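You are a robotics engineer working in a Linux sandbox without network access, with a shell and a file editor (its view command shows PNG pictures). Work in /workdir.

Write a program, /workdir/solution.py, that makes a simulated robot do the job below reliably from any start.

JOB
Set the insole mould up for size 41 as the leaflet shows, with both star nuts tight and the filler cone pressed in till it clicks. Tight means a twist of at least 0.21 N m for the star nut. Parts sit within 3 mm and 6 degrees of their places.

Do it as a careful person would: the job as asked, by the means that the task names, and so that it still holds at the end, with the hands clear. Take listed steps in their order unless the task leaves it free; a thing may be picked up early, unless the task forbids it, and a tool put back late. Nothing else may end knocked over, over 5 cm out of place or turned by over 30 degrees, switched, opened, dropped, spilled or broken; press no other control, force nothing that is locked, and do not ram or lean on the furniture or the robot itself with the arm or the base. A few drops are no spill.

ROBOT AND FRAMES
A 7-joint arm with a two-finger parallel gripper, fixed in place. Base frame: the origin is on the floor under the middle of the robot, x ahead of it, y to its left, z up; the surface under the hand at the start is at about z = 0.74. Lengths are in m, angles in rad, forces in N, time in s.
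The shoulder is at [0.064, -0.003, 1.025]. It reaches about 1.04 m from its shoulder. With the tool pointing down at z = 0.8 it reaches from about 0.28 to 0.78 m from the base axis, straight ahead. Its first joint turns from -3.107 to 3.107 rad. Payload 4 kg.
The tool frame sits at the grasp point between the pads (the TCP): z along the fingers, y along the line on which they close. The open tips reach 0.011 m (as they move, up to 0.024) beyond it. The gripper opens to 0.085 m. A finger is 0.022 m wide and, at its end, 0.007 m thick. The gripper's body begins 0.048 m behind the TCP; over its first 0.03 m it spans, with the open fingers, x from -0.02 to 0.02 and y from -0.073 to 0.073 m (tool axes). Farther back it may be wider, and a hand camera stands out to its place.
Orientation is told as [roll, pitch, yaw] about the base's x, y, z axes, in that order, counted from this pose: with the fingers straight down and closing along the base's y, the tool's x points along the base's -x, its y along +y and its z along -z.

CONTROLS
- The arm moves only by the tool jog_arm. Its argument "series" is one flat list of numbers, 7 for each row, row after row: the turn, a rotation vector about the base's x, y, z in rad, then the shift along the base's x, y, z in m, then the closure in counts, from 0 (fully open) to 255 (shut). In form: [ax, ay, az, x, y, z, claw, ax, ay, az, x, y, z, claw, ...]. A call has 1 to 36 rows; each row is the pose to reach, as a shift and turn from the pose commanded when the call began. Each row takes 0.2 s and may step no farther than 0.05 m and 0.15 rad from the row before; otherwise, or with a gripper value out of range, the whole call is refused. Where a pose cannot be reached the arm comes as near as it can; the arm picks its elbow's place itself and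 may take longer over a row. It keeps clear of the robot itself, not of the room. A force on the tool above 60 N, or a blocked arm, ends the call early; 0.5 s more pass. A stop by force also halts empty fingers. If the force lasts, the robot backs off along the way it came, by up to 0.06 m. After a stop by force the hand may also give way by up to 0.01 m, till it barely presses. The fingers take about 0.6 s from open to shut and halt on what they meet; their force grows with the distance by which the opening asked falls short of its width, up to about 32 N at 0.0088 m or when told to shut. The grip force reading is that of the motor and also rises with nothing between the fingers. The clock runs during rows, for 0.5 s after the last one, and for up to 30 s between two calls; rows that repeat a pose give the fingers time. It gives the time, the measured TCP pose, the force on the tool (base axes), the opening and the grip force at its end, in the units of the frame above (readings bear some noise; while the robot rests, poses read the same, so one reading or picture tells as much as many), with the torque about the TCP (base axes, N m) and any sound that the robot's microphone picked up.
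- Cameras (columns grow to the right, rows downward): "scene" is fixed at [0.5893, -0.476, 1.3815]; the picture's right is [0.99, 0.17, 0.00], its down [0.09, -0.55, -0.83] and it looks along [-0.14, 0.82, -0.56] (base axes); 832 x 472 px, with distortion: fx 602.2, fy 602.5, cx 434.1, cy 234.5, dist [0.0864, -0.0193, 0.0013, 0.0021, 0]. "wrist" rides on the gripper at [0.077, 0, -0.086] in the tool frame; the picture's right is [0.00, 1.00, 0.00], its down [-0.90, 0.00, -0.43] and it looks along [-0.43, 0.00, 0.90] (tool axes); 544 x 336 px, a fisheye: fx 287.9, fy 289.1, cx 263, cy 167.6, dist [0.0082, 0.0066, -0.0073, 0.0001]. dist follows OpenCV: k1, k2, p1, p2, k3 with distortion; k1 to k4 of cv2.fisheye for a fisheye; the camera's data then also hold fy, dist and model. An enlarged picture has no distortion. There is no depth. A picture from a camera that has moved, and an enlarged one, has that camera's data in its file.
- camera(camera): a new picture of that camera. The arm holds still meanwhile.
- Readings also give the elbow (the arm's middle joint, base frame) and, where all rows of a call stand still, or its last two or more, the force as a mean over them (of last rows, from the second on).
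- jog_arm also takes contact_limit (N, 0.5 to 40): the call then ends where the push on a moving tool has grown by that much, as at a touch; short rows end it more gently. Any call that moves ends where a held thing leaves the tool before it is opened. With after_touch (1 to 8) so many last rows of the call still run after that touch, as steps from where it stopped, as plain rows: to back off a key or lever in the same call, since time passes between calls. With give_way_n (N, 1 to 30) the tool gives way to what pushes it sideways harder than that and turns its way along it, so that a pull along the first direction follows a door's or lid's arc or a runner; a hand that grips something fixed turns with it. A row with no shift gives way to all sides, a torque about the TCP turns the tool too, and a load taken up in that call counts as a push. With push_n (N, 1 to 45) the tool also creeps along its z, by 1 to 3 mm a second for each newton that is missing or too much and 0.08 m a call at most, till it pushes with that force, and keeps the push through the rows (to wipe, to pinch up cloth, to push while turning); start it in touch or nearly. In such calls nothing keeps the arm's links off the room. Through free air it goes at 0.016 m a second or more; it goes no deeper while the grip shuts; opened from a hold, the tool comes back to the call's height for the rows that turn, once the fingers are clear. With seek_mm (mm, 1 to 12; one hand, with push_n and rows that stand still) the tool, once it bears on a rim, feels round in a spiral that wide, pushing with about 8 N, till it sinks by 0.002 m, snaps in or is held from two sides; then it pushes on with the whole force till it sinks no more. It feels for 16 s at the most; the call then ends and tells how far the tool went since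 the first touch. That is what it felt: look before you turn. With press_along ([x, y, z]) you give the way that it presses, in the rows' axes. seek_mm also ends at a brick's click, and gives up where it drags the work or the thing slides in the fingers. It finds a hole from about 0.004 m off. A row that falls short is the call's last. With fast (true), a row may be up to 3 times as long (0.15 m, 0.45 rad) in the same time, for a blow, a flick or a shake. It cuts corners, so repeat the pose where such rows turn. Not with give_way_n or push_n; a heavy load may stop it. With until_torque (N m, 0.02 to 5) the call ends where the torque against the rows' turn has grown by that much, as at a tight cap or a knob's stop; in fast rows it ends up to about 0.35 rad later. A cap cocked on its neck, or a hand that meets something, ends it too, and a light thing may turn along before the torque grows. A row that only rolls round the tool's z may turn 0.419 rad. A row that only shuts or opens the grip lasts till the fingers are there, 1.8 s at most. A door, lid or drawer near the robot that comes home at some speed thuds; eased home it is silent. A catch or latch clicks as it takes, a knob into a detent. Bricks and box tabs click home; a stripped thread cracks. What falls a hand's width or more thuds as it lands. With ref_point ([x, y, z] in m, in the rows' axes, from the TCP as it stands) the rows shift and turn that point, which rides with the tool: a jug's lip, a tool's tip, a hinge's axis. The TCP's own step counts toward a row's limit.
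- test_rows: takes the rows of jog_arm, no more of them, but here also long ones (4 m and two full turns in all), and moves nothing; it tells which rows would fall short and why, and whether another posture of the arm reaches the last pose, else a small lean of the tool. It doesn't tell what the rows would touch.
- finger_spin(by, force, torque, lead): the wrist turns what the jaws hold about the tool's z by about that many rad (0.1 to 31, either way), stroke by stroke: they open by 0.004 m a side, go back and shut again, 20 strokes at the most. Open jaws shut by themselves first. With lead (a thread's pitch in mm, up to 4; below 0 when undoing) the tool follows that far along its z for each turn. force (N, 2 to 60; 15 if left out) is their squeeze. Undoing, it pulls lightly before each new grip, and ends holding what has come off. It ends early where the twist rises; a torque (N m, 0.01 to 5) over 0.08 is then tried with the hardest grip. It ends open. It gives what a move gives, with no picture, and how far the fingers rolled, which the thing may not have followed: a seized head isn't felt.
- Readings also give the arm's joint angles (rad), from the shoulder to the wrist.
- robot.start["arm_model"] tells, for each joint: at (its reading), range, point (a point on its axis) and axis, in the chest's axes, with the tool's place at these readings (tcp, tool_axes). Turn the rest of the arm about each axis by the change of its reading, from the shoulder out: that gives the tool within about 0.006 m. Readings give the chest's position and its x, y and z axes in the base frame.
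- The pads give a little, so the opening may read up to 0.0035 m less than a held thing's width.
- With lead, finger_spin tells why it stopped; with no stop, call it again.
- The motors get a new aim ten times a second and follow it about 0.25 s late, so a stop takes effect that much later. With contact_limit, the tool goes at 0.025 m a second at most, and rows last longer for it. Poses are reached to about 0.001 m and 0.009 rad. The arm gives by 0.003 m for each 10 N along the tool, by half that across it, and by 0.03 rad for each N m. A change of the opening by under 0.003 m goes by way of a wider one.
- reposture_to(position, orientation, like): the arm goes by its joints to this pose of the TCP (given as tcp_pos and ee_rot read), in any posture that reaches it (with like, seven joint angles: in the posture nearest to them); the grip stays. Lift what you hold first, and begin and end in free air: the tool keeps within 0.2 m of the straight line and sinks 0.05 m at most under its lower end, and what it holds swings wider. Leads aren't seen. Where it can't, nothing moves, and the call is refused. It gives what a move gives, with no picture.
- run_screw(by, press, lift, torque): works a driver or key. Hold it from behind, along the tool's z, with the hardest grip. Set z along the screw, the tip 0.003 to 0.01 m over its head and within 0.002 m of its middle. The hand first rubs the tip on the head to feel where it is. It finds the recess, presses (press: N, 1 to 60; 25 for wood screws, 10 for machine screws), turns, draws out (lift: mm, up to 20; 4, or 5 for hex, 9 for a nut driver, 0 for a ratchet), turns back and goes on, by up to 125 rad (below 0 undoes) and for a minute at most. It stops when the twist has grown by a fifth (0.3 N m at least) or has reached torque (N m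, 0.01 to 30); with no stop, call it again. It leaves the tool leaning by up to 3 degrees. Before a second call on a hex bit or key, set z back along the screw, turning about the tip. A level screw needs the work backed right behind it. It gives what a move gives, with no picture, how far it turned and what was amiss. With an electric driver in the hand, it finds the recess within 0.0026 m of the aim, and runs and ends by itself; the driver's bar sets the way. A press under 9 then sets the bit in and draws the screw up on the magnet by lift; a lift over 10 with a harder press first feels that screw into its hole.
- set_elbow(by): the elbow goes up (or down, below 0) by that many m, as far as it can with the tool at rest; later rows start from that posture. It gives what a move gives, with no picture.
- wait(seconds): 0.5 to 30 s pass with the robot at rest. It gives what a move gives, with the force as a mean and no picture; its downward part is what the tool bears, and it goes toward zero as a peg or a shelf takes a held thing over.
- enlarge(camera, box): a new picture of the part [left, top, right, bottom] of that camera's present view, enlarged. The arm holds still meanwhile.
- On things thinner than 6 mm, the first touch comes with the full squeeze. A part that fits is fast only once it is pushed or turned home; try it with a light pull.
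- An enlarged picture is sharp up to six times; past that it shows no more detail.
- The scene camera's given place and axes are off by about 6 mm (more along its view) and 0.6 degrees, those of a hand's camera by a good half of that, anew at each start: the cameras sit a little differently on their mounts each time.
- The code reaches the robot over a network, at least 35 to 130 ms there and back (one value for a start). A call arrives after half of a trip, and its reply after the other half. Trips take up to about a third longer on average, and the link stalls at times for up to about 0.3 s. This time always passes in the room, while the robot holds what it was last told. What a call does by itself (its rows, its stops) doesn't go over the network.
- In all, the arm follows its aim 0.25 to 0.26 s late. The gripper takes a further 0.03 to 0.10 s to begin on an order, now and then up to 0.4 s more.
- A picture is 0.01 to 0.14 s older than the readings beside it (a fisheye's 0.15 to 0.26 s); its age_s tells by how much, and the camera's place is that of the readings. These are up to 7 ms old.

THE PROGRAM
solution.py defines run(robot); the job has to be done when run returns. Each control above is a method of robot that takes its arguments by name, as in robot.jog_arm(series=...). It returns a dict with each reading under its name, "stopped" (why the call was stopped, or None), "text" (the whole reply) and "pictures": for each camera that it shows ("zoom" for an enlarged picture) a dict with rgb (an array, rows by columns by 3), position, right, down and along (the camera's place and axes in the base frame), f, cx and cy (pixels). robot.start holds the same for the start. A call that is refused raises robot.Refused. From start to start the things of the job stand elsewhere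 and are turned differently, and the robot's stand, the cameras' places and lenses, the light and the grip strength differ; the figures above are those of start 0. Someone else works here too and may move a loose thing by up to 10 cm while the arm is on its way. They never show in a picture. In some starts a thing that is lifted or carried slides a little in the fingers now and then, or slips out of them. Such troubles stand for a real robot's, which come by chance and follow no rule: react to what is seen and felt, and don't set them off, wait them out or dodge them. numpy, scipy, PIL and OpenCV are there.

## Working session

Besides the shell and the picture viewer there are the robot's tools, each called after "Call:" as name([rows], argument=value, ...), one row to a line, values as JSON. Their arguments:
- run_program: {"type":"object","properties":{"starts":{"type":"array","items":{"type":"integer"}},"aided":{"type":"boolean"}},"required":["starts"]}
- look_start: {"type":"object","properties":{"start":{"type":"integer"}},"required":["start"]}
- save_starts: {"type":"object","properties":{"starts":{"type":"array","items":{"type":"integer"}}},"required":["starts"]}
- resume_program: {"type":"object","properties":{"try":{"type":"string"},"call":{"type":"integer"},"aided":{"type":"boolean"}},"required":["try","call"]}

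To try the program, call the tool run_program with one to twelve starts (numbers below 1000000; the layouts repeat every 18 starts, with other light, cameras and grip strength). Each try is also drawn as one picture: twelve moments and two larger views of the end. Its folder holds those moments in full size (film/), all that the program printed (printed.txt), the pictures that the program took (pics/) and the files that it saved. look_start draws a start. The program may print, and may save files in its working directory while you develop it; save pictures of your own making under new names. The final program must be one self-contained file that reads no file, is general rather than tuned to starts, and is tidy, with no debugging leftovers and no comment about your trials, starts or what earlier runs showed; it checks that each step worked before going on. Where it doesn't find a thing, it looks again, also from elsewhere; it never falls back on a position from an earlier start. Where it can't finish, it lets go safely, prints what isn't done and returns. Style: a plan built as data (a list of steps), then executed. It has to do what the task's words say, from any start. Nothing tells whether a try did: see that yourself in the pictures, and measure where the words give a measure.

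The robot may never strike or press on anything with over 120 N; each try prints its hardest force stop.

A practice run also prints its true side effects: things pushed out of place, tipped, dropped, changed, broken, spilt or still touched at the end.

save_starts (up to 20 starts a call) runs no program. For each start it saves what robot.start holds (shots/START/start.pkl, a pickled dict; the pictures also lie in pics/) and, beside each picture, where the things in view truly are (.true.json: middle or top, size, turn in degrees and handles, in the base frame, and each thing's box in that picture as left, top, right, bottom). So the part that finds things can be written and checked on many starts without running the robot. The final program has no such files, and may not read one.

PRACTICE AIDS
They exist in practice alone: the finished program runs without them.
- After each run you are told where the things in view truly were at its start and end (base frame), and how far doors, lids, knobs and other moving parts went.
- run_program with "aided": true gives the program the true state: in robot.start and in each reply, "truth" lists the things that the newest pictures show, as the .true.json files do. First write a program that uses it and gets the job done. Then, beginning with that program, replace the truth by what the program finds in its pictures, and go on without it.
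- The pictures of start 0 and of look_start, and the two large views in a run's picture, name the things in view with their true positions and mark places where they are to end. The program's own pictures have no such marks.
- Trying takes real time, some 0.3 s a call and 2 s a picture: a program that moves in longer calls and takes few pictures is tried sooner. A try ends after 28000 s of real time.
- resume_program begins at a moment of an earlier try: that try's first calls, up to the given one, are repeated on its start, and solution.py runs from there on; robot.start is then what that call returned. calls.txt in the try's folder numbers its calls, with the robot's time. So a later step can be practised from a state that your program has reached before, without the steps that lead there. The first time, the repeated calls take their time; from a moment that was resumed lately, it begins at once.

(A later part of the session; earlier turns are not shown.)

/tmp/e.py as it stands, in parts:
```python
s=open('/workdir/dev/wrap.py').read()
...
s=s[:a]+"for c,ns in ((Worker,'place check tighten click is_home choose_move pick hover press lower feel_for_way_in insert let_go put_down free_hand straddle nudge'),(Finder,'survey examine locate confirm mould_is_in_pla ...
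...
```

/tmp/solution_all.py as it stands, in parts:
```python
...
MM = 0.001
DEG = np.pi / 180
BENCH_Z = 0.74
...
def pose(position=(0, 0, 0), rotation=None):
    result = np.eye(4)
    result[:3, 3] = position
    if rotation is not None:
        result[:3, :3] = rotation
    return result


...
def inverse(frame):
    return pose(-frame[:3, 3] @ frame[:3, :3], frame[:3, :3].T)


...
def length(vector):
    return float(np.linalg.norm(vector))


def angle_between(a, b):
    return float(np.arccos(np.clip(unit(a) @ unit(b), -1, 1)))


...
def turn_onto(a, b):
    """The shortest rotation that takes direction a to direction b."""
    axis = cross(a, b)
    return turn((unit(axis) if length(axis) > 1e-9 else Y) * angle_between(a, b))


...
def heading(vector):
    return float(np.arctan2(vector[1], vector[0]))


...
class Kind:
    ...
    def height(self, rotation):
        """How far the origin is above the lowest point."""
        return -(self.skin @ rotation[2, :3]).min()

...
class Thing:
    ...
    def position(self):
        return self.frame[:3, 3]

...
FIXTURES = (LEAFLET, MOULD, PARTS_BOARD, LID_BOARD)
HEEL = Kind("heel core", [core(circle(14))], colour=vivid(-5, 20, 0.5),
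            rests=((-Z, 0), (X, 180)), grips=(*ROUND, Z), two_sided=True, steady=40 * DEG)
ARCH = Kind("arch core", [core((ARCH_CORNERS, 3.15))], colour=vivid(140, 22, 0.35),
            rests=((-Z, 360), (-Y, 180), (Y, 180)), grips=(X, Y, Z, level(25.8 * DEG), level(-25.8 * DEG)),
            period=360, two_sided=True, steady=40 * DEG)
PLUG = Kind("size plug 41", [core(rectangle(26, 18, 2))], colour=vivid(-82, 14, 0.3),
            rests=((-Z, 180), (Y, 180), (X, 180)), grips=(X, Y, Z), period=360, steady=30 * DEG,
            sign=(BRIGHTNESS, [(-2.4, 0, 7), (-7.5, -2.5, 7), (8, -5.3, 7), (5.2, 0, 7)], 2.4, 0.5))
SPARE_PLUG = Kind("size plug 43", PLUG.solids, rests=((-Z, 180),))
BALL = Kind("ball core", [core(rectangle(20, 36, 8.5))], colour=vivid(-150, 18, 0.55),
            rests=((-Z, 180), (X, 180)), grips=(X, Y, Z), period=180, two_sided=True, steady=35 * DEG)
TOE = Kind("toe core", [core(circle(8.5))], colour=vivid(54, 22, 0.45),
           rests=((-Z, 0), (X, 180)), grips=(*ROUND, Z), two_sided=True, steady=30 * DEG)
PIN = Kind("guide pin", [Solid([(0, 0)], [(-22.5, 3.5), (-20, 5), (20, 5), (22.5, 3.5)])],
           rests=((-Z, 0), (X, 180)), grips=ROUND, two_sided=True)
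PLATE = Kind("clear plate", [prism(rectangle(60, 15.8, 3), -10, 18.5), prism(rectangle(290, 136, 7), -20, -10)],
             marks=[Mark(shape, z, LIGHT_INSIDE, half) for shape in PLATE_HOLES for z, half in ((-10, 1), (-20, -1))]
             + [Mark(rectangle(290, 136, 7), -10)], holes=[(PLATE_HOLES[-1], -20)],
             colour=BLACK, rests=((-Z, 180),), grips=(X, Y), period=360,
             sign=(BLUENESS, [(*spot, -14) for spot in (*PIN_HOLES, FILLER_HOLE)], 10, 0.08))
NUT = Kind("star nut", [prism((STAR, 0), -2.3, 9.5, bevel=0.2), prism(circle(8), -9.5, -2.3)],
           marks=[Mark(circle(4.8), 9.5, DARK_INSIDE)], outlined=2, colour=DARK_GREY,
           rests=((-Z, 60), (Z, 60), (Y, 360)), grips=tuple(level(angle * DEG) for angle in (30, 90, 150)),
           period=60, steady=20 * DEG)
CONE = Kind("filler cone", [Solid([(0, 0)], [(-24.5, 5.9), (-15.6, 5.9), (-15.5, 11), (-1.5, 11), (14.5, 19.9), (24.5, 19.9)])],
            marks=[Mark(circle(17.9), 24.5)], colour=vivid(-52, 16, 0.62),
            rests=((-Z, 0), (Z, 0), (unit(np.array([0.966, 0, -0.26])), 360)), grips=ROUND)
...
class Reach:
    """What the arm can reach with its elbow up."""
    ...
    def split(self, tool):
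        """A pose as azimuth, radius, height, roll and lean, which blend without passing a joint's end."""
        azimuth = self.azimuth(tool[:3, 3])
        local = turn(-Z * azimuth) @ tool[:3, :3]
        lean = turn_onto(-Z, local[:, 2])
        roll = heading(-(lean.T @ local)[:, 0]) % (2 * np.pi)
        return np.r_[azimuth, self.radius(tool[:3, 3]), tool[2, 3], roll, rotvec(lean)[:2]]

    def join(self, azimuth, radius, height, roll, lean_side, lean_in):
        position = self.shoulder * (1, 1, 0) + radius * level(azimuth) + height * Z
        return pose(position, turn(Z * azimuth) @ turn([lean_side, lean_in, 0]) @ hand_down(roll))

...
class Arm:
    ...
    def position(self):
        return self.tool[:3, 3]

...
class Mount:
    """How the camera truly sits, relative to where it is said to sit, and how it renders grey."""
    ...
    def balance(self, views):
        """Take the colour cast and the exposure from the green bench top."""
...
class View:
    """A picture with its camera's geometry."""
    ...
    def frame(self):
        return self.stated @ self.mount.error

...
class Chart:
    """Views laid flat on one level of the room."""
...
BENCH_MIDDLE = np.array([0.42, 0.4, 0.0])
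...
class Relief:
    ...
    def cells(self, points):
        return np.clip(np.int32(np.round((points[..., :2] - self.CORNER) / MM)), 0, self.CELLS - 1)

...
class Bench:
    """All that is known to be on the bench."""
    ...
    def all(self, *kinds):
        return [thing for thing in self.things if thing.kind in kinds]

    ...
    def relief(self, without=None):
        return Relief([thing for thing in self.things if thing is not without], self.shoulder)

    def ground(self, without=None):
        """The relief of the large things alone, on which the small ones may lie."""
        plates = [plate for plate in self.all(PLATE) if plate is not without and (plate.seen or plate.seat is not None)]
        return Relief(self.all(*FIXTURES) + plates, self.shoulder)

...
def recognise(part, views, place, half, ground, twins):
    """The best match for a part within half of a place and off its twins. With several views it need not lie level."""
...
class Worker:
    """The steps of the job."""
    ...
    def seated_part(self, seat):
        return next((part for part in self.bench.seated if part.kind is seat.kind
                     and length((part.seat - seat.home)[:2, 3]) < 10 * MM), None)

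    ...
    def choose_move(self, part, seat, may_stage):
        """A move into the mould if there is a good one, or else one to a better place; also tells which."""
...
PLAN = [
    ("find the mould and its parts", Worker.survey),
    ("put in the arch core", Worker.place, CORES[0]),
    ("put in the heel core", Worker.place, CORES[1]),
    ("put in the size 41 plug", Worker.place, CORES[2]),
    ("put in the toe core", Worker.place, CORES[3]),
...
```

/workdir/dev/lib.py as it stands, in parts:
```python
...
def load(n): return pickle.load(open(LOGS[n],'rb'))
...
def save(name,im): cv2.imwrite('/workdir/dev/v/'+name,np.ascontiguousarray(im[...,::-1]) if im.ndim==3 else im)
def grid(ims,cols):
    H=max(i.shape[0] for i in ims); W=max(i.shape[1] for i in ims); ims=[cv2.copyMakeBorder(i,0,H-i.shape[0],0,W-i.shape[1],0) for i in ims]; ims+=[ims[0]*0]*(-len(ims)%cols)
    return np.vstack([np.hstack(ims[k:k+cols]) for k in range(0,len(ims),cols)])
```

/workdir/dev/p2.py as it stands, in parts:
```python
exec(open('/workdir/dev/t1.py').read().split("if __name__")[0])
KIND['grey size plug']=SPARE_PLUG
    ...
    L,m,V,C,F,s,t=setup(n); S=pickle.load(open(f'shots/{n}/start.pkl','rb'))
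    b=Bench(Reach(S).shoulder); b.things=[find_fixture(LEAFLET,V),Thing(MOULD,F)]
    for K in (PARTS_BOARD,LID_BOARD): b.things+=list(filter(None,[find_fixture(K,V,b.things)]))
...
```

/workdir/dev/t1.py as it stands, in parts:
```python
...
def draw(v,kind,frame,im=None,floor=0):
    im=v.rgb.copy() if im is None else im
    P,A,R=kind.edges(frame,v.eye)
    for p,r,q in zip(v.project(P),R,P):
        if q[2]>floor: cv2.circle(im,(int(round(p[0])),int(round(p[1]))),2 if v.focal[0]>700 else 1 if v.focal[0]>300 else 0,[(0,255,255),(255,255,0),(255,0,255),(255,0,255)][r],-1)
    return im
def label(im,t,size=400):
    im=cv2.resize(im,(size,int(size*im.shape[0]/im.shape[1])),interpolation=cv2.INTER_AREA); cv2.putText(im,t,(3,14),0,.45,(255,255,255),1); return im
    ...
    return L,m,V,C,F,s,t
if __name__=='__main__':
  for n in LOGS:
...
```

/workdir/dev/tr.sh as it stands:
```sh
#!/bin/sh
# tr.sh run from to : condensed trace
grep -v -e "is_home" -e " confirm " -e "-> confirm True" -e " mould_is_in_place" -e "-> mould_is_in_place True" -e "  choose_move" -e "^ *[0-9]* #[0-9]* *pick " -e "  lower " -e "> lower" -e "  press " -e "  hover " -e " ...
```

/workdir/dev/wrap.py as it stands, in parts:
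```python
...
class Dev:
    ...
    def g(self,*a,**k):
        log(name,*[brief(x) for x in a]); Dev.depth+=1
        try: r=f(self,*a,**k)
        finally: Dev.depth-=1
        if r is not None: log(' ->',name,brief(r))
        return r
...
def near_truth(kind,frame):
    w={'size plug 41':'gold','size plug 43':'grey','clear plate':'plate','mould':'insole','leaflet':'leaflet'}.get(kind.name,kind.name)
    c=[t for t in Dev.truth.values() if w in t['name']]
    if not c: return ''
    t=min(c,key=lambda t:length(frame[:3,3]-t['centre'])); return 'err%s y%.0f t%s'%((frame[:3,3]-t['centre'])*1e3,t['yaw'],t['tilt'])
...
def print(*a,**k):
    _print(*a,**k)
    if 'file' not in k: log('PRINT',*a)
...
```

```bash
cd /workdir && dev/tr.sh 022_start87 413 520; echo; dev/tr.sh 022_start77 444 580 | head -50
```

```text
694 #413 INJECTED DROP 6 10
694 #413 PRINT setback: the guide pin left the fingers
697 #415 place guide pin
700 #418 recognise guide pin 1 q0.48 (458.9 375.4 745.0 y131.7 t90.0) err[29.9 16.4 0. ] y165 t90
709 #422 recognise guide pin 3 q0.55 (460.9 378.8 752.4 y36.3 t85.3) err[31.9 19.8 7.4] y165 t90
715 #426 recognise guide pin 1 q0.90 (428.6 359.0 745.0 y74.8 t90.0) err[-0.4 -0. 0. ] y165 t90
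724 #430 recognise guide pin 3 q0.94 (428.6 359.0 745.0 y75.2 t90.0) err[-0.4 -0. 0. ] y165 t90
724 #430 -> choose_move [Move(c2.05 w45 lean>0 goal(536.0 400.0 745.0 y75.2 t90.0)) False]
732 #435 PRINT setback: the hand met something on its way
732 #435 place guide pin
735 #438 recognise guide pin 1 q0.93 (428.7 358.8 745.0 y75.2 t90.0) err[-0.3 -0.2 0. ] y165 t90
744 #442 recognise guide pin 3 q0.93 (428.6 358.9 745.0 y75.3 t90.0) err[-0.4 -0.1 0. ] y165 t90
744 #442 -> choose_move [Move(c2.05 w45 lean>0 goal(536.0 400.0 745.0 y75.3 t90.0)) False]
752 #447 PRINT setback: the hand met something on its way
752 #447 place guide pin
755 #450 recognise guide pin 1 q0.98 (429.0 358.8 745.0 y75.5 t90.0) err[-0. -0.2 0. ] y165 t90
764 #454 recognise guide pin 3 q0.93 (428.9 358.8 745.0 y75.4 t90.0) err[-0.1 -0.2 0. ] y165 t90
764 #454 -> choose_move [Move(c2.35 w45 lean>0 goal(536.0 400.0 745.0 y75.4 t90.0)) False]
773 #460 PRINT setback: the hand met something on its way
773 #460 place guide pin
776 #463 recognise guide pin 1 q0.92 (429.0 359.0 745.0 y75.3 t90.0) err[-0. -0. 0.] y165 t90
785 #467 recognise guide pin 3 q0.93 (428.9 358.9 745.0 y75.4 t90.0) err[-0.1 -0.1 0. ] y165 t90
785 #467 -> choose_move [Move(c2.35 w45 lean>0 goal(536.0 400.0 745.0 y75.4 t90.0)) False]
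803 #479 put_down (536.0 400.0 745.0 y75.4 t90.0)
808 #482 GRIP [ 0.9 -0. 0. ] [ 0. -0. -0.7] err[ 0.2 -0.8 1.9] y166 t89
821 #492 recognise guide pin 1 q0.66 (534.4 400.6 745.0 y76.0 t90.0) err[ 0.4 -0.4 0. ] y166 t90
830 #496 recognise guide pin 3 q0.69 (533.8 401.0 745.0 y78.3 t90.0) err[-0.2 -0. 0. ] y166 t90
835 #500 recognise guide pin 1 q0.83 (533.3 401.3 745.0 y73.5 t90.0) err[-0.7 0.3 0. ] y166 t90
844 #504 recognise guide pin 3 q0.77 (533.7 401.1 745.0 y76.6 t90.0) err[-0.3 0.1 0. ] y166 t90
844 #504 -> choose_move [Move(c4.29 w10 lean>5 goal(536.0 400.0 745.0 y180.0 t90.0)) False]
861 #515 put_down (536.0 400.0 745.0 y180.0 t90.0)
864 #518 GRIP [ 1.1 0.1 -0. ] [ 0. -0. 0.2] err[ 0.6 -0.1 0.1] y167 t90

795 #444 INJECTED DROP 7 11
795 #444 PRINT setback: the guide pin left the fingers
798 #446 place guide pin
801 #449 recognise guide pin 1 q0.40 (502.7 326.4 774.0 y44.5 t90.0) err[-85.3 5.4 -6. ] y144 t0
810 #453 recognise guide pin 3 q0.37 (493.7 332.1 764.2 y152.4 t94.6) err[-94.3 11.1 -15.8] y144 t0
818 #457 recognise guide pin 1 q0.52 (326.2 206.7 745.0 y47.1 t90.0) err[-261.8 -114.3 -35. ] y144 t0
827 #461 recognise guide pin 3 q0.27 (325.9 206.4 745.0 y42.1 t90.0) err[-262.1 -114.6 -35. ] y144 t0
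831 #463 recognise guide pin 1 q0.35 (306.8 247.0 745.0 y134.7 t90.0) err[ 8.8 -280. -31. ] y158 t0
840 #467 recognise guide pin 3 q0.20 (301.3 242.4 764.9 y-4.4 t33.2) err[ 3.3 -284.6 -11.1] y158 t0
844 #469 recognise guide pin 1 q0.54 (441.9 115.7 745.0 y134.6 t90.0) err[-146.1 -205.3 -35. ] y144 t0
853 #473 recognise guide pin 3 q0.34 (440.6 116.4 745.0 y134.5 t90.0) err[-147.4 -204.6 -35. ] y144 t0
858 #475 recognise guide pin 1 q0.35 (500.9 327.8 774.0 y37.8 t90.0) err[-87.1 6.8 -6. ] y144 t0
867 #479 recognise guide pin 3 q0.37 (493.8 331.5 763.8 y150.0 t95.4) err[-94.2 10.5 -16.2] y144 t0
891 #492 recognise guide pin 1 q0.48 (877.6 283.5 745.0 y47.7 t90.0) err[289.6 -37.5 -35. ] y144 t0
900 #496 recognise guide pin 3 q0.51 (877.3 283.3 745.0 y46.2 t90.0) err[289.3 -37.7 -35. ] y144 t0
917 #500 recognise guide pin 1 q0.47 (-140.9 712.9 745.0 y134.5 t90.0) err[-438.9 185.9 -31. ] y158 t0
926 #504 recognise guide pin 3 q0.29 (-143.8 713.6 745.0 y128.0 t90.0) err[-441.8 186.6 -31. ] y158 t0
947 #508 recognise guide pin 1 q0.10 (941.0 184.9 762.5 y0.2 t0.0) err[ 353. -136.1 -17.5] y144 t0
950 #510 recognise guide pin 1 q0.47 (648.6 346.5 780.5 y-0.0 t0.0) err[60.6 25.5 0.5] y144 t0
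962 #515 recognise guide pin 3 q0.26 (656.0 354.8 763.0 y39.6 t90.0) err[ 68. 33.8 -17. ] y144 t0
968 #517 recognise guide pin 1 q0.44 (711.0 282.2 780.5 y-0.0 t0.0) err[123. -38.8 0.5] y144 t0
977 #521 recognise guide pin 3 q0.29 (721.2 284.0 747.5 y-98.2 t117.4) err[133.2 -37. -32.5] y144 t0
983 #523 recognise guide pin 1 q0.31 (561.6 104.0 763.0 y44.2 t90.0) err[ -26.4 -217. -17. ] y144 t0
992 #527 recognise guide pin 3 q0.34 (561.9 102.8 753.1 y-172.3 t98.6) err[ -26.1 -218.2 -26.9] y144 t0
997 #529 recognise guide pin 1 q0.43 (523.3 172.6 780.5 y0.3 t0.0) err[ -64.7 -148.4 0.5] y144 t0
#533 recognise guide pin 3 q0.37 (525.8 170.6 780.5 y1.3 t0.0) err[ -62.2 -150.4 0.5] y144 t0
#535 recognise guide pin 1 q0.65 (716.5 335.0 745.0 y129.2 t90.0) err[128.5 14. -35. ] y144 t0
#539 recognise guide pin 3 q0.50 (726.3 335.8 769.8 y-2.8 t24.9) err[138.3 14.8 -10.2] y144 t0
#541 recognise guide pin 1 q0.46 (579.3 429.1 762.5 y0.9 t0.0) err[ -8.7 108.1 -17.5] y144 t0
#545 recognise guide pin 3 q0.42 (565.8 438.5 769.3 y46.0 t89.6) err[-22.2 117.5 -10.7] y144 t0
#547 recognise guide pin 1 q0.48 (446.0 451.8 764.0 y135.5 t90.0) err[148. -75.2 -12. ] y158 t0
#551 recognise guide pin 3 q0.48 (431.5 439.9 766.6 y145.6 t93.2) err[133.5 -87.1 -9.4] y158 t0
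#553 recognise guide pin 1 q0.25 (484.9 289.7 774.0 y44.7 t90.0) err[-103.1 -31.3 -6. ] y144 t0
#555 recognise guide pin 1 q0.42 (530.6 172.6 780.5 y-0.2 t0.0) err[ -57.4 -148.4 0.5] y144 t0
#559 recognise guide pin 3 q0.33 (519.4 149.1 763.0 y-33.8 t85.8) err[ -68.6 -171.9 -17. ] y144 t0
#561 recognise guide pin 1 q0.48 (614.0 245.7 780.5 y0.1 t0.0) err[ 26. -75.3 0.5] y144 t0
#565 recognise guide pin 3 q0.36 (615.4 250.4 752.7 y4.7 t84.8) err[ 27.4 -70.6 -27.3] y144 t0
#565 -> choose_move [Move(c2.51 w10 lean>45 goal(483.6 339.7 776.5 y-60.4 t180.0)) True]
#570 PRINT setback: the hand met something on its way
#570 place guide pin
#574 recognise guide pin 1 q0.56 (877.6 282.8 745.0 y50.3 t90.0) err[289.6 -38.2 -35. ] y144 t0
#579 recognise guide pin 3 q0.47 (877.1 283.7 744.9 y147.2 t94.9) err[289.1 -37.3 -35.1] y144 t0
(most recent call last):
File "solution.py", line 2053, in run
try: _run(Rec(robot))
~~~~^^^^^^^^^^^^
File "solution.py", line 1942, in run
if not carry_out(worker, action, arguments):
~~~~~~~~~^^^^^^^^^^^^^^^^^^^^^^^^^^^
File "solution.py", line 2059, in carry_out
```

```bash
cd /workdir && cat > dev/cs.py <<'E'
exec(open('/workdir/dev/t1.py').read().split("if __name__")[0])
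KINDS={k.name:k for k in (*FIXTURES,HEEL,ARCH,PLUG,SPARE_PLUG,BALL,TOE,PIN,PLATE,NUT,CONE)}
WORD={'size plug 41':'gold','size plug 43':'grey','clear plate':'plate'}
def unpack(d,m):
    v=View.__new__(View); v.__dict__.update({k:x for k,x in d.items() if k!='jpg'}); v.rgb=np.ascontiguousarray(cv2.imdecode(d['jpg'],1)[...,::-1]); v.mount=m; return v
class Case:
    def __init__(s,f):
        s.f=f; d=s.d=pickle.load(open(f,'rb')); m=Mount(); m.offsets,m.grey=d['mount']; s.m=m; s.kind=KINDS[d['kind']]
        s.b=Bench(d['shoulder']); s.b.things=[Thing(KINDS[n],fr,seen,seat) for n,fr,seen,seat in d['things']]
        s.part=Thing(s.kind,d['former']); s.place,s.half=d['place'],d['half']; s.q,s.frame=d['found']; s.n=len(d['views'])
        s.truths=[t for t in d['truth'] if WORD.get(s.kind.name,s.kind.name) in t['name']]
        s.twins=s.b.all(s.kind); s.name=f.split('runs/')[1].replace('_start','/').replace('/case','/').replace('.pkl','')
        s.truths=[t for t in s.truths if all(length(w.position-t['centre'])>.008 for w in s.twins)]
    @cached_property
    def views(s): return [unpack(v,s.m) for v in s.d['views']]
    def err(s,frame): return min([length(frame[:3,3]-t['centre']) for t in s.truths],default=1)
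    def inside(s): return [t for t in s.truths if np.abs(np.array(t['centre'])-s.place)[:2].max()<s.half]
    def run(s): return recognise(s.part,s.views,s.place,s.half,s.b.ground(),s.twins)
def cases(pat='022*',word=''):
    for f in sorted(glob.glob(f'/workdir/runs/{pat}/case*.pkl')):
        c=Case(f)
        if word in c.kind.name: yield c
E
cat > dev/c2.py <<'E'
exec(open('/workdir/dev/cs.py').read())
import collections
R=collections.defaultdict(list)
for c in cases():
    e=c.err(c.frame); tag='ok' if e<.004 else 'near' if e<.02 else 'MISS' if c.inside() else 'none'
    R[c.kind.name,min(c.n,2),tag].append(c.q)
for k in sorted(R): q=np.array(R[k]); print(k,len(q),np.percentile(q,[0,10,50,90,100]))
E
python3 dev/c2.py
```

```text
('arch core', 1, 'near') 62 [0.21 0.23 0.27 0.35 0.39]
('arch core', 1, 'none') 49 [0.07 0.08 0.12 0.18 0.19]
('arch core', 1, 'ok') 18 [0.83 0.84 0.92 0.99 0.99]
('arch core', 2, 'near') 4 [0.23 0.23 0.24 0.29 0.3 ]
('arch core', 2, 'ok') 23 [0.25 0.26 0.76 0.86 0.91]
('ball core', 1, 'near') 2 [0.16 0.16 0.16 0.16 0.16]
('ball core', 1, 'none') 2 [0.27 0.27 0.28 0.29 0.29]
('ball core', 1, 'ok') 16 [0.74 0.76 0.8  0.93 0.97]
('ball core', 2, 'ok') 6 [0.8  0.81 0.84 0.85 0.85]
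('clear plate', 1, 'MISS') 17 [0.26 0.28 0.29 0.36 0.42]
('clear plate', 1, 'near') 6 [0.36 0.37 0.49 0.64 0.67]
('clear plate', 1, 'none') 107 [0.12 0.18 0.23 0.33 0.46]
('clear plate', 1, 'ok') 10 [0.61 0.61 0.63 0.7  0.7 ]
('clear plate', 2, 'MISS') 7 [0.24 0.26 0.29 0.33 0.35]
('clear plate', 2, 'near') 4 [0.27 0.27 0.3  0.4  0.43]
('clear plate', 2, 'none') 20 [0.21 0.22 0.27 0.35 0.35]
('clear plate', 2, 'ok') 15 [0.45 0.52 0.76 0.78 0.8 ]
('filler cone', 1, 'MISS') 1 [0.47 0.47 0.47 0.47 0.47]
('filler cone', 1, 'none') 2 [0.13 0.13 0.14 0.15 0.15]
('filler cone', 1, 'ok') 14 [0.42 0.56 0.87 0.95 0.98]
('filler cone', 2, 'ok') 7 [0.77 0.79 0.89 0.91 0.93]
('guide pin', 1, 'MISS') 6 [0.31 0.31 0.38 0.63 0.65]
('guide pin', 1, 'near') 8 [0.38 0.46 0.61 0.65 0.68]
('guide pin', 1, 'none') 189 [0.   0.25 0.39 0.52 0.81]
('guide pin', 1, 'ok') 321 [0.53 0.62 0.73 0.88 0.98]
('guide pin', 2, 'near') 5 [0.45 0.46 0.52 0.59 0.59]
('guide pin', 2, 'none') 146 [0.17 0.24 0.33 0.49 0.57]
('guide pin', 2, 'ok') 311 [0.56 0.66 0.74 0.82 0.94]
('heel core', 1, 'none') 2 [0.09 0.09 0.11 0.12 0.12]
('heel core', 1, 'ok') 22 [0.81 0.82 0.87 0.93 0.95]
('heel core', 2, 'ok') 12 [0.82 0.83 0.84 0.87 0.87]
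('size plug 41', 1, 'near') 1 [0.2 0.2 0.2 0.2 0.2]
('size plug 41', 1, 'none') 6 [0.11 0.11 0.13 0.16 0.17]
('size plug 41', 1, 'ok') 40 [0.54 0.72 0.83 0.95 0.99]
('size plug 41', 2, 'ok') 32 [0.61 0.75 0.83 0.89 0.92]
('size plug 43', 1, 'ok') 10 [0.84 0.85 0.92 0.97 0.98]
('star nut', 1, 'MISS') 4 [0.17 0.18 0.19 0.21 0.22]
('star nut', 1, 'near') 7 [0.16 0.16 0.39 0.51 0.54]
('star nut', 1, 'none') 252 [0.   0.01 0.16 0.27 0.33]
('star nut', 1, 'ok') 163 [0.38 0.43 0.52 0.84 0.97]
('star nut', 2, 'none') 11 [0.11 0.11 0.23 0.24 0.25]
('star nut', 2, 'ok') 147 [0.37 0.41 0.44 0.5  0.89]
('toe core', 1, 'none') 6 [0.06 0.1  0.25 0.26 0.26]
('toe core', 1, 'ok') 19 [0.73 0.78 0.81 0.84 0.84]
('toe core', 2, 'ok') 9 [0.77 0.77 0.79 0.86 0.87]
```

```bash
cd /workdir && cat > dev/c3.py <<'E'
exec(open('/workdir/dev/cs.py').read())
ims=[]
for a in sys.argv[1:]:
    run,call=a.split(':'); fs=sorted(glob.glob(f'/workdir/runs/{run}/case*.pkl')); f=[f for f in fs if int(f[-8:-4])>=int(call)][0]
    c=Case(f)
    for v in c.views[:3:2]: ims.append(label(draw(v,c.kind,c.frame),f'{c.name} q{c.q:.2f} e{c.err(c.frame)*1e3:.0f}'))
save('a.png',grid(ims,4))
E
for s in 77 88 80 78 84 87; do grep "recognise .* 3 " runs/022_start$s/trace.txt | awk '{$1="";print}' | sed 's/  */ /g' > /tmp/r$s; done; grep nut /tmp/r77 | head -8 | cut -c1-110; grep arch /tmp/r88 | head -3; grep pin /tmp/r78 | sed -n '3,4p;$p'; grep pin /tmp/r80 | sed -n '2p;$p'; grep plug /tmp/r84 | head -2; grep heel /tmp/r87 | head -1; grep nut /tmp/r80 | head -4;  grep nut /tmp/r88 | head -4
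```

```text
 #917 recognise star nut 3 q0.73 (352.6 495.5 792.8 y-43.9 t53.6) err[-0.4 -0.5 0.8] y3 t53
 #941 recognise star nut 3 q0.42 (381.1 544.6 790.0 y-147.6 t177.5) err[ 0.1 -0.4 2. ] y33 t180
 #975 recognise star nut 3 q0.43 (381.0 544.7 788.5 y-147.6 t180.0) err[ 0. -0.3 0.5] y33 t180
 #991 recognise star nut 3 q0.48 (381.2 544.4 788.5 y32.5 t0.0) err[ 0.2 -0.6 0.5] y33 t180
 #1001 recognise star nut 3 q0.45 (381.1 544.7 788.5 y-147.5 t180.0) err[ 0.1 -0.3 0.5] y33 t180
 #1025 recognise star nut 3 q0.49 (391.4 291.6 749.5 y37.3 t0.0) err[-0.6 0.6 0.5] y32 t180
 #1036 recognise star nut 3 q0.46 (392.2 291.3 749.5 y37.1 t0.0) err[0.2 0.3 0.5] y32 t180
 #1046 recognise star nut 3 q0.49 (391.7 291.3 749.5 y37.2 t0.0) err[-0.3 0.3 0.5] y32 t180
 #92 recognise arch core 3 q0.65 (741.5 321.8 755.9 y65.9 t128.5) err[-0.5 0.8 -0.1] y-116 t51
 #117 recognise arch core 3 q0.61 (741.6 322.0 756.6 y67.1 t127.8) err[-0.4 1. 0.6] y-116 t51
 #142 recognise arch core 3 q0.23 (745.2 324.4 747.0 y86.0 t0.0) err[ 3.2 3.4 -9. ] y-116 t51
 #346 recognise guide pin 3 q0.73 (349.6 534.8 764.0 y14.4 t89.3) err[-0.4 -0.2 0. ] y-167 t90
 #352 recognise guide pin 3 q0.76 (349.8 534.5 763.6 y10.1 t91.4) err[-0.2 -0.5 -0.4] y-167 t90
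 #480 recognise guide pin 3 q0.91 (349.7 534.6 764.0 y103.7 t90.0) err[-0.3 -0.4 0. ] y-167 t90
 #268 recognise guide pin 3 q0.37 (231.0 543.0 766.8 y3.1 t96.3) err[-219. 170. 2.8] y153 t90
 #1258 recognise guide pin 3 q0.86 (449.6 372.7 763.8 y18.5 t88.1) err[-0.4 -0.3 -0.2] y153 t90
 #162 recognise size plug 41 3 q0.77 (547.9 199.7 747.0 y-53.2 t0.0) err[-0.1 -0.3 0. ] y-53 t0
 #168 recognise size plug 41 3 q0.87 (547.7 200.0 747.0 y-53.3 t0.0) err[-0.3 0. 0. ] y-53 t0
 #159 recognise heel core 3 q0.83 (681.1 57.4 747.0 y0.6 t0.0) err[ 0.1 -0.6 0. ] y-98 t180
 #1311 recognise star nut 3 q0.54 (390.4 150.9 754.6 y-164.2 t90.0) err[ 0.4 -0.1 0.6] y-164 t90
 #1338 recognise star nut 3 q0.58 (393.4 201.4 754.6 y-90.7 t90.0) err[0.4 0.4 0.6] y-90 t90
 #965 recognise star nut 3 q0.43 (405.0 333.3 749.5 y10.1 t0.0) err[-0. 0.3 0.5] y16 t180
 #975 recognise star nut 3 q0.54 (405.8 332.9 749.5 y15.8 t0.0) err[ 0.8 -0.1 0.5] y16 t180
 #986 recognise star nut 3 q0.48 (405.1 333.0 749.5 y-164.2 t180.0) err[ 0.1 -0. 0.5] y16 t180
 #1014 recognise star nut 3 q0.45 (358.5 344.4 749.5 y-164.2 t180.0) err[-0.5 0.4 -0.5] y16 t180
```

```bash
cd /workdir && python3 dev/c3.py 022_start77:941 022_start77:1025 022_start88:92 022_start78:346 022_start80:1258 022_start84:162 022_start87:180 022_start80:1311
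```

```text
(no output)
```

View /workdir/dev/v/a.png

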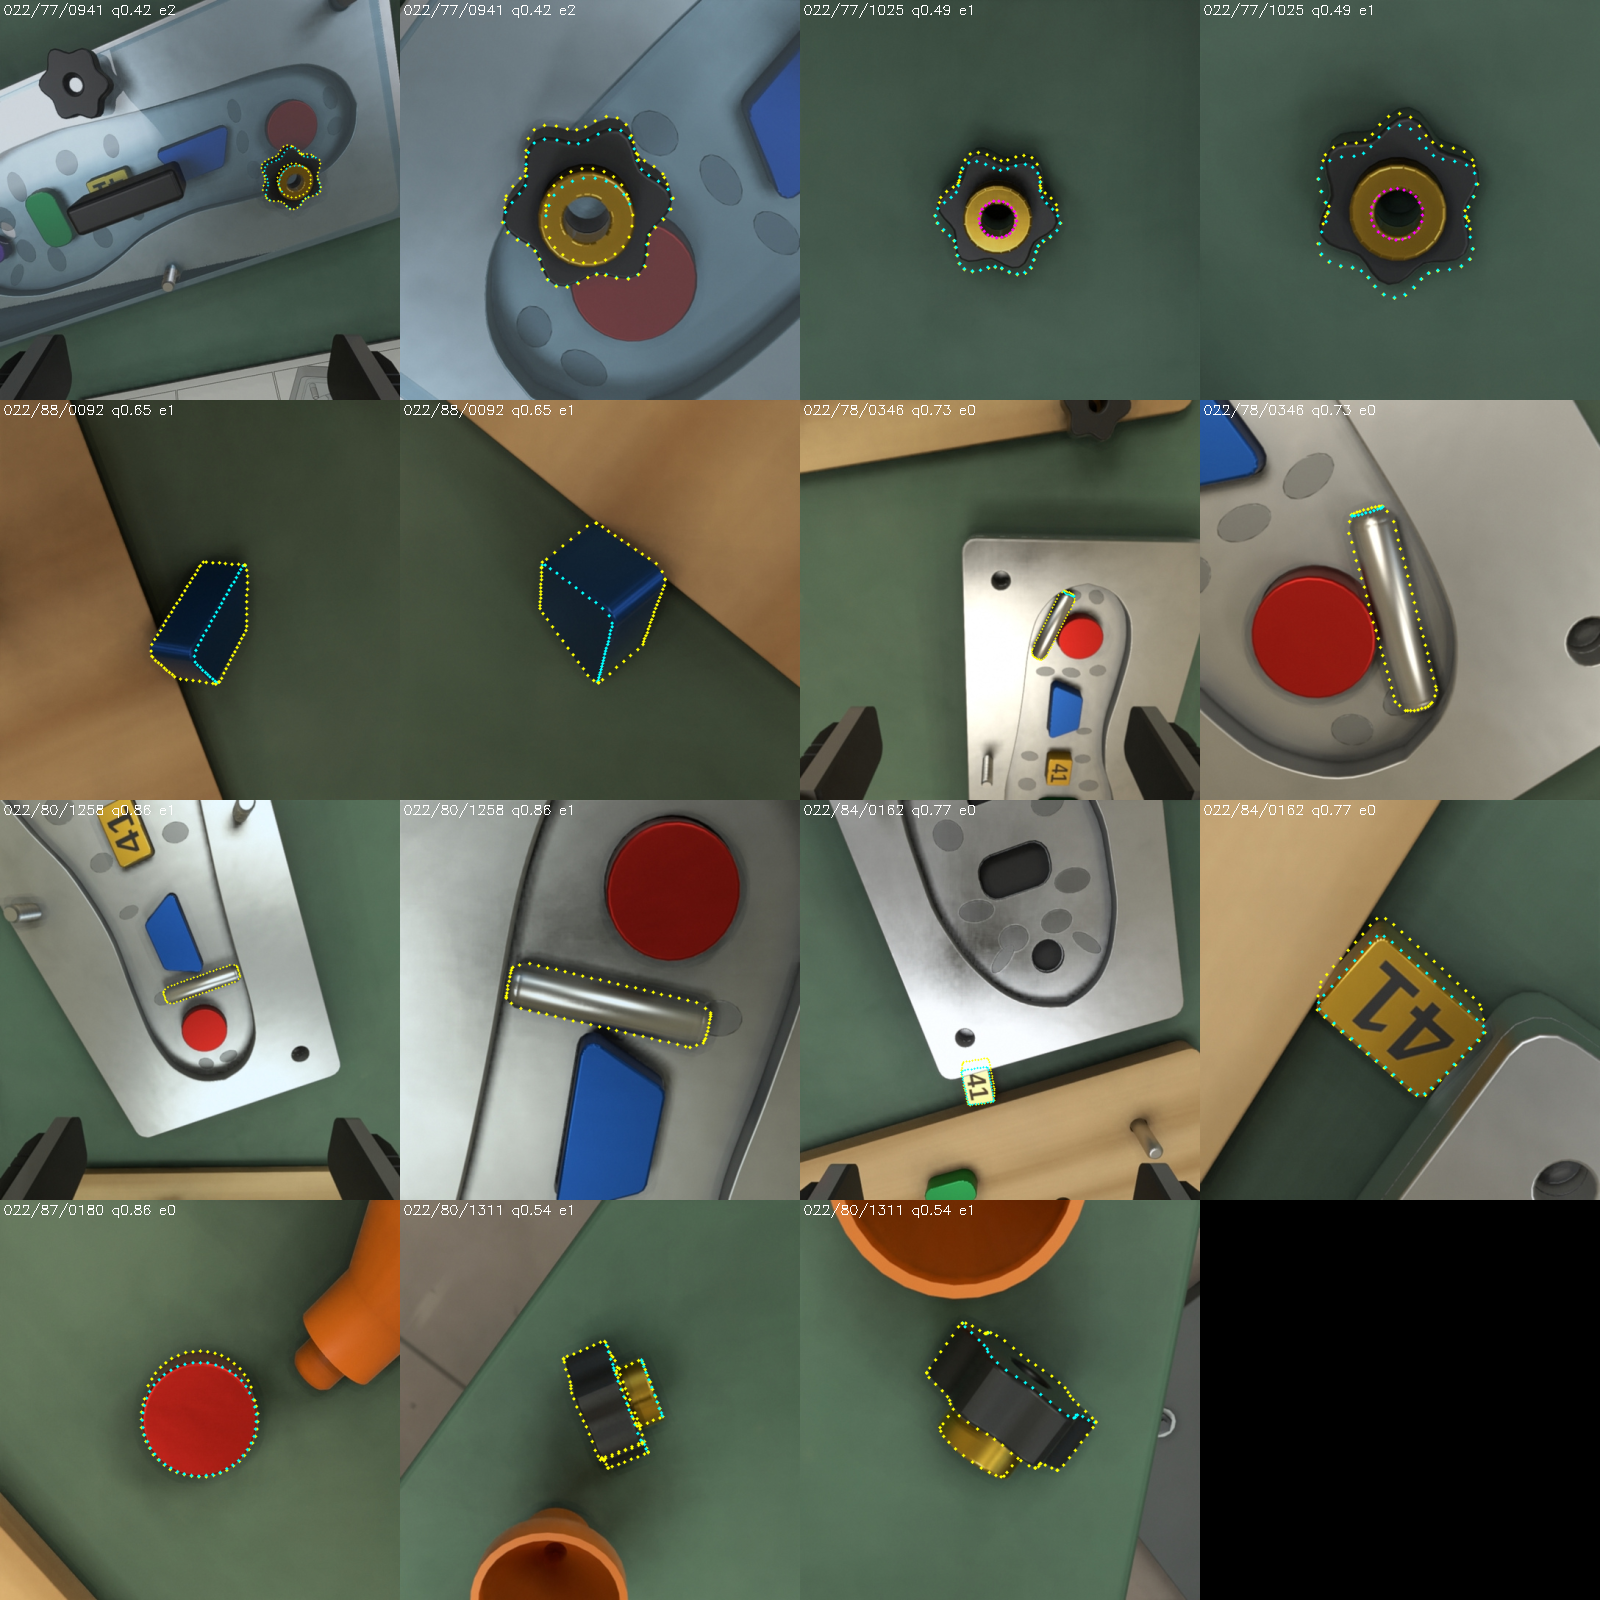

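```bash
cd /workdir && cat > dev/c4.py <<'E'
exec(open('/workdir/dev/cs.py').read())
class Fake(Worker):
    def __init__(s): pass
def chart_for(n):
    k=[k for k in LOGS if k%18==n%18]
    L=load(k[0] if k else 18); m=Mount(); V=[View(p,m,T) for T,p in L['survey']]; m.balance(V); return Chart(V,BENCH_MIDDLE+BENCH_Z*Z,.56,4*MM)
def get(a):
    run,call=a.split(':'); fs=sorted(glob.glob(f'/workdir/runs/{run}/case*.pkl')); f=[f for f in fs if int(f[-8:-4])>=int(call)][0]
    c=Case(f); w=Fake(); w.reach=Reach(c.d['start']); w.bench=c.b; c.b.chart=chart_for(int(run.split('start')[1])); w.arm=type('A',(),{'aim':w.reach.join(.8,.5,.9,np.pi,0,0)})
    p=Thing(c.kind,c.frame,True); c.b.things.append(p)
    seats=[st[2] for st in PLAN if st[1] is Worker.place and st[2].kind is c.kind]; seat=([s for s in seats if not w.seated_part(s)]+seats)[0]
    return c,w,p,seat
def fr(x): return '(%.0f %.0f %.0f y%.0f t%.0f)'%(*x[:3,3]*1e3,heading(x[:,0])/DEG,angle_between(x[:3,2],Z)/DEG)
if __name__=='__main__':
  ims=[]
  for a in sys.argv[1:]:
    c,w,p,seat=get(a); o=a+' '+p.kind.name+fr(p.frame); t0=time.time()
    R=w.bench.relief(); i=R.cells(p.position); H=R.heights[i[1]-100:i[1]+100,i[0]-100:i[0]+100]; im=cv2.applyColorMap(np.uint8(np.clip((H-.74)*4000,0,255)),cv2.COLORMAP_TURBO)[::-1,:,::-1]; ims.append(label(np.ascontiguousarray(im),a))
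    for k in range(5):
        try: mv,d=w.choose_move(p,seat,k<3)
        except Setback as e: o+=' NONE'; break
        A=p.frame@inverse(mv.grip); g=mv.goal@inverse(mv.grip)
        o+=f" {'' if d else 'S'}{mv.cost:.1f}/w{mv.width*1e3:.0f}/{angle_between(A[:3,2],-Z)/DEG:.0f}>{angle_between(g[:3,2],-Z)/DEG:.0f}{fr(mv.goal)}"
        p.frame=mv.goal
        if d: break
        if angle_between(p.frame[:3,2]*np.sign(p.frame[2,2]),Z)<.8: Q=turn_onto(p.frame[:3,2]*np.sign(p.frame[2,2]),Z)@p.frame[:3,:3]; p.frame=pose((*p.position[:2],.74+p.kind.height(Q)),Q)
    print(o,'%.0fs'%(time.time()-t0),flush=True)
  save('a.png',grid(ims,4))
E
python3 dev/c4.py 022_start88:92 022_start78:346 022_start80:1258 022_start84:162 022_start87:180 022_start87:430 022_start87:504 022_start80:1311
```

```text
022_start88:92 arch core(742 322 756 y66 t129) NONE 1s
022_start78:346 guide pin(350 535 764 y14 t89) NONE 1s
022_start80:1258 guide pin(450 373 764 y18 t88) NONE 1s
022_start84:162 size plug 41(548 200 747 y-53 t0) NONE 1s
022_start87:180 heel core(478 322 747 y-0 t0) NONE 2s
022_start87:430 guide pin(429 359 745 y75 t90) S2.1/w45/0>0(680 56 745 y75 t90) S4.3/w10/5>5(680 56 745 y180 t90) S4.3/w10/5>5(680 56 745 y126 t90) S4.3/w10/5>5(680 56 745 y-168 t90) S4.3/w10/5>5(680 56 745 y132 t90) 2s
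022_start87:504 guide pin(534 401 745 y77 t90) S4.3/w10/5>5(536 400 745 y180 t90) S4.3/w10/5>5(536 400 745 y127 t90) S4.3/w10/5>5(536 400 745 y-167 t90) S4.3/w10/5>5(536 400 745 y134 t90) S4.3/w10/5>5(536 400 745 y-164 t90) 2s
022_start80:1311 star nut(390 151 755 y-164 t90) S4.9/w29/30>30(508 184 755 y106 t90) S2.8/w29/38>48(508 184 752 y-164 t20) 0.4/w29/0>0(494 301 796 y-144 t0) 1s
```

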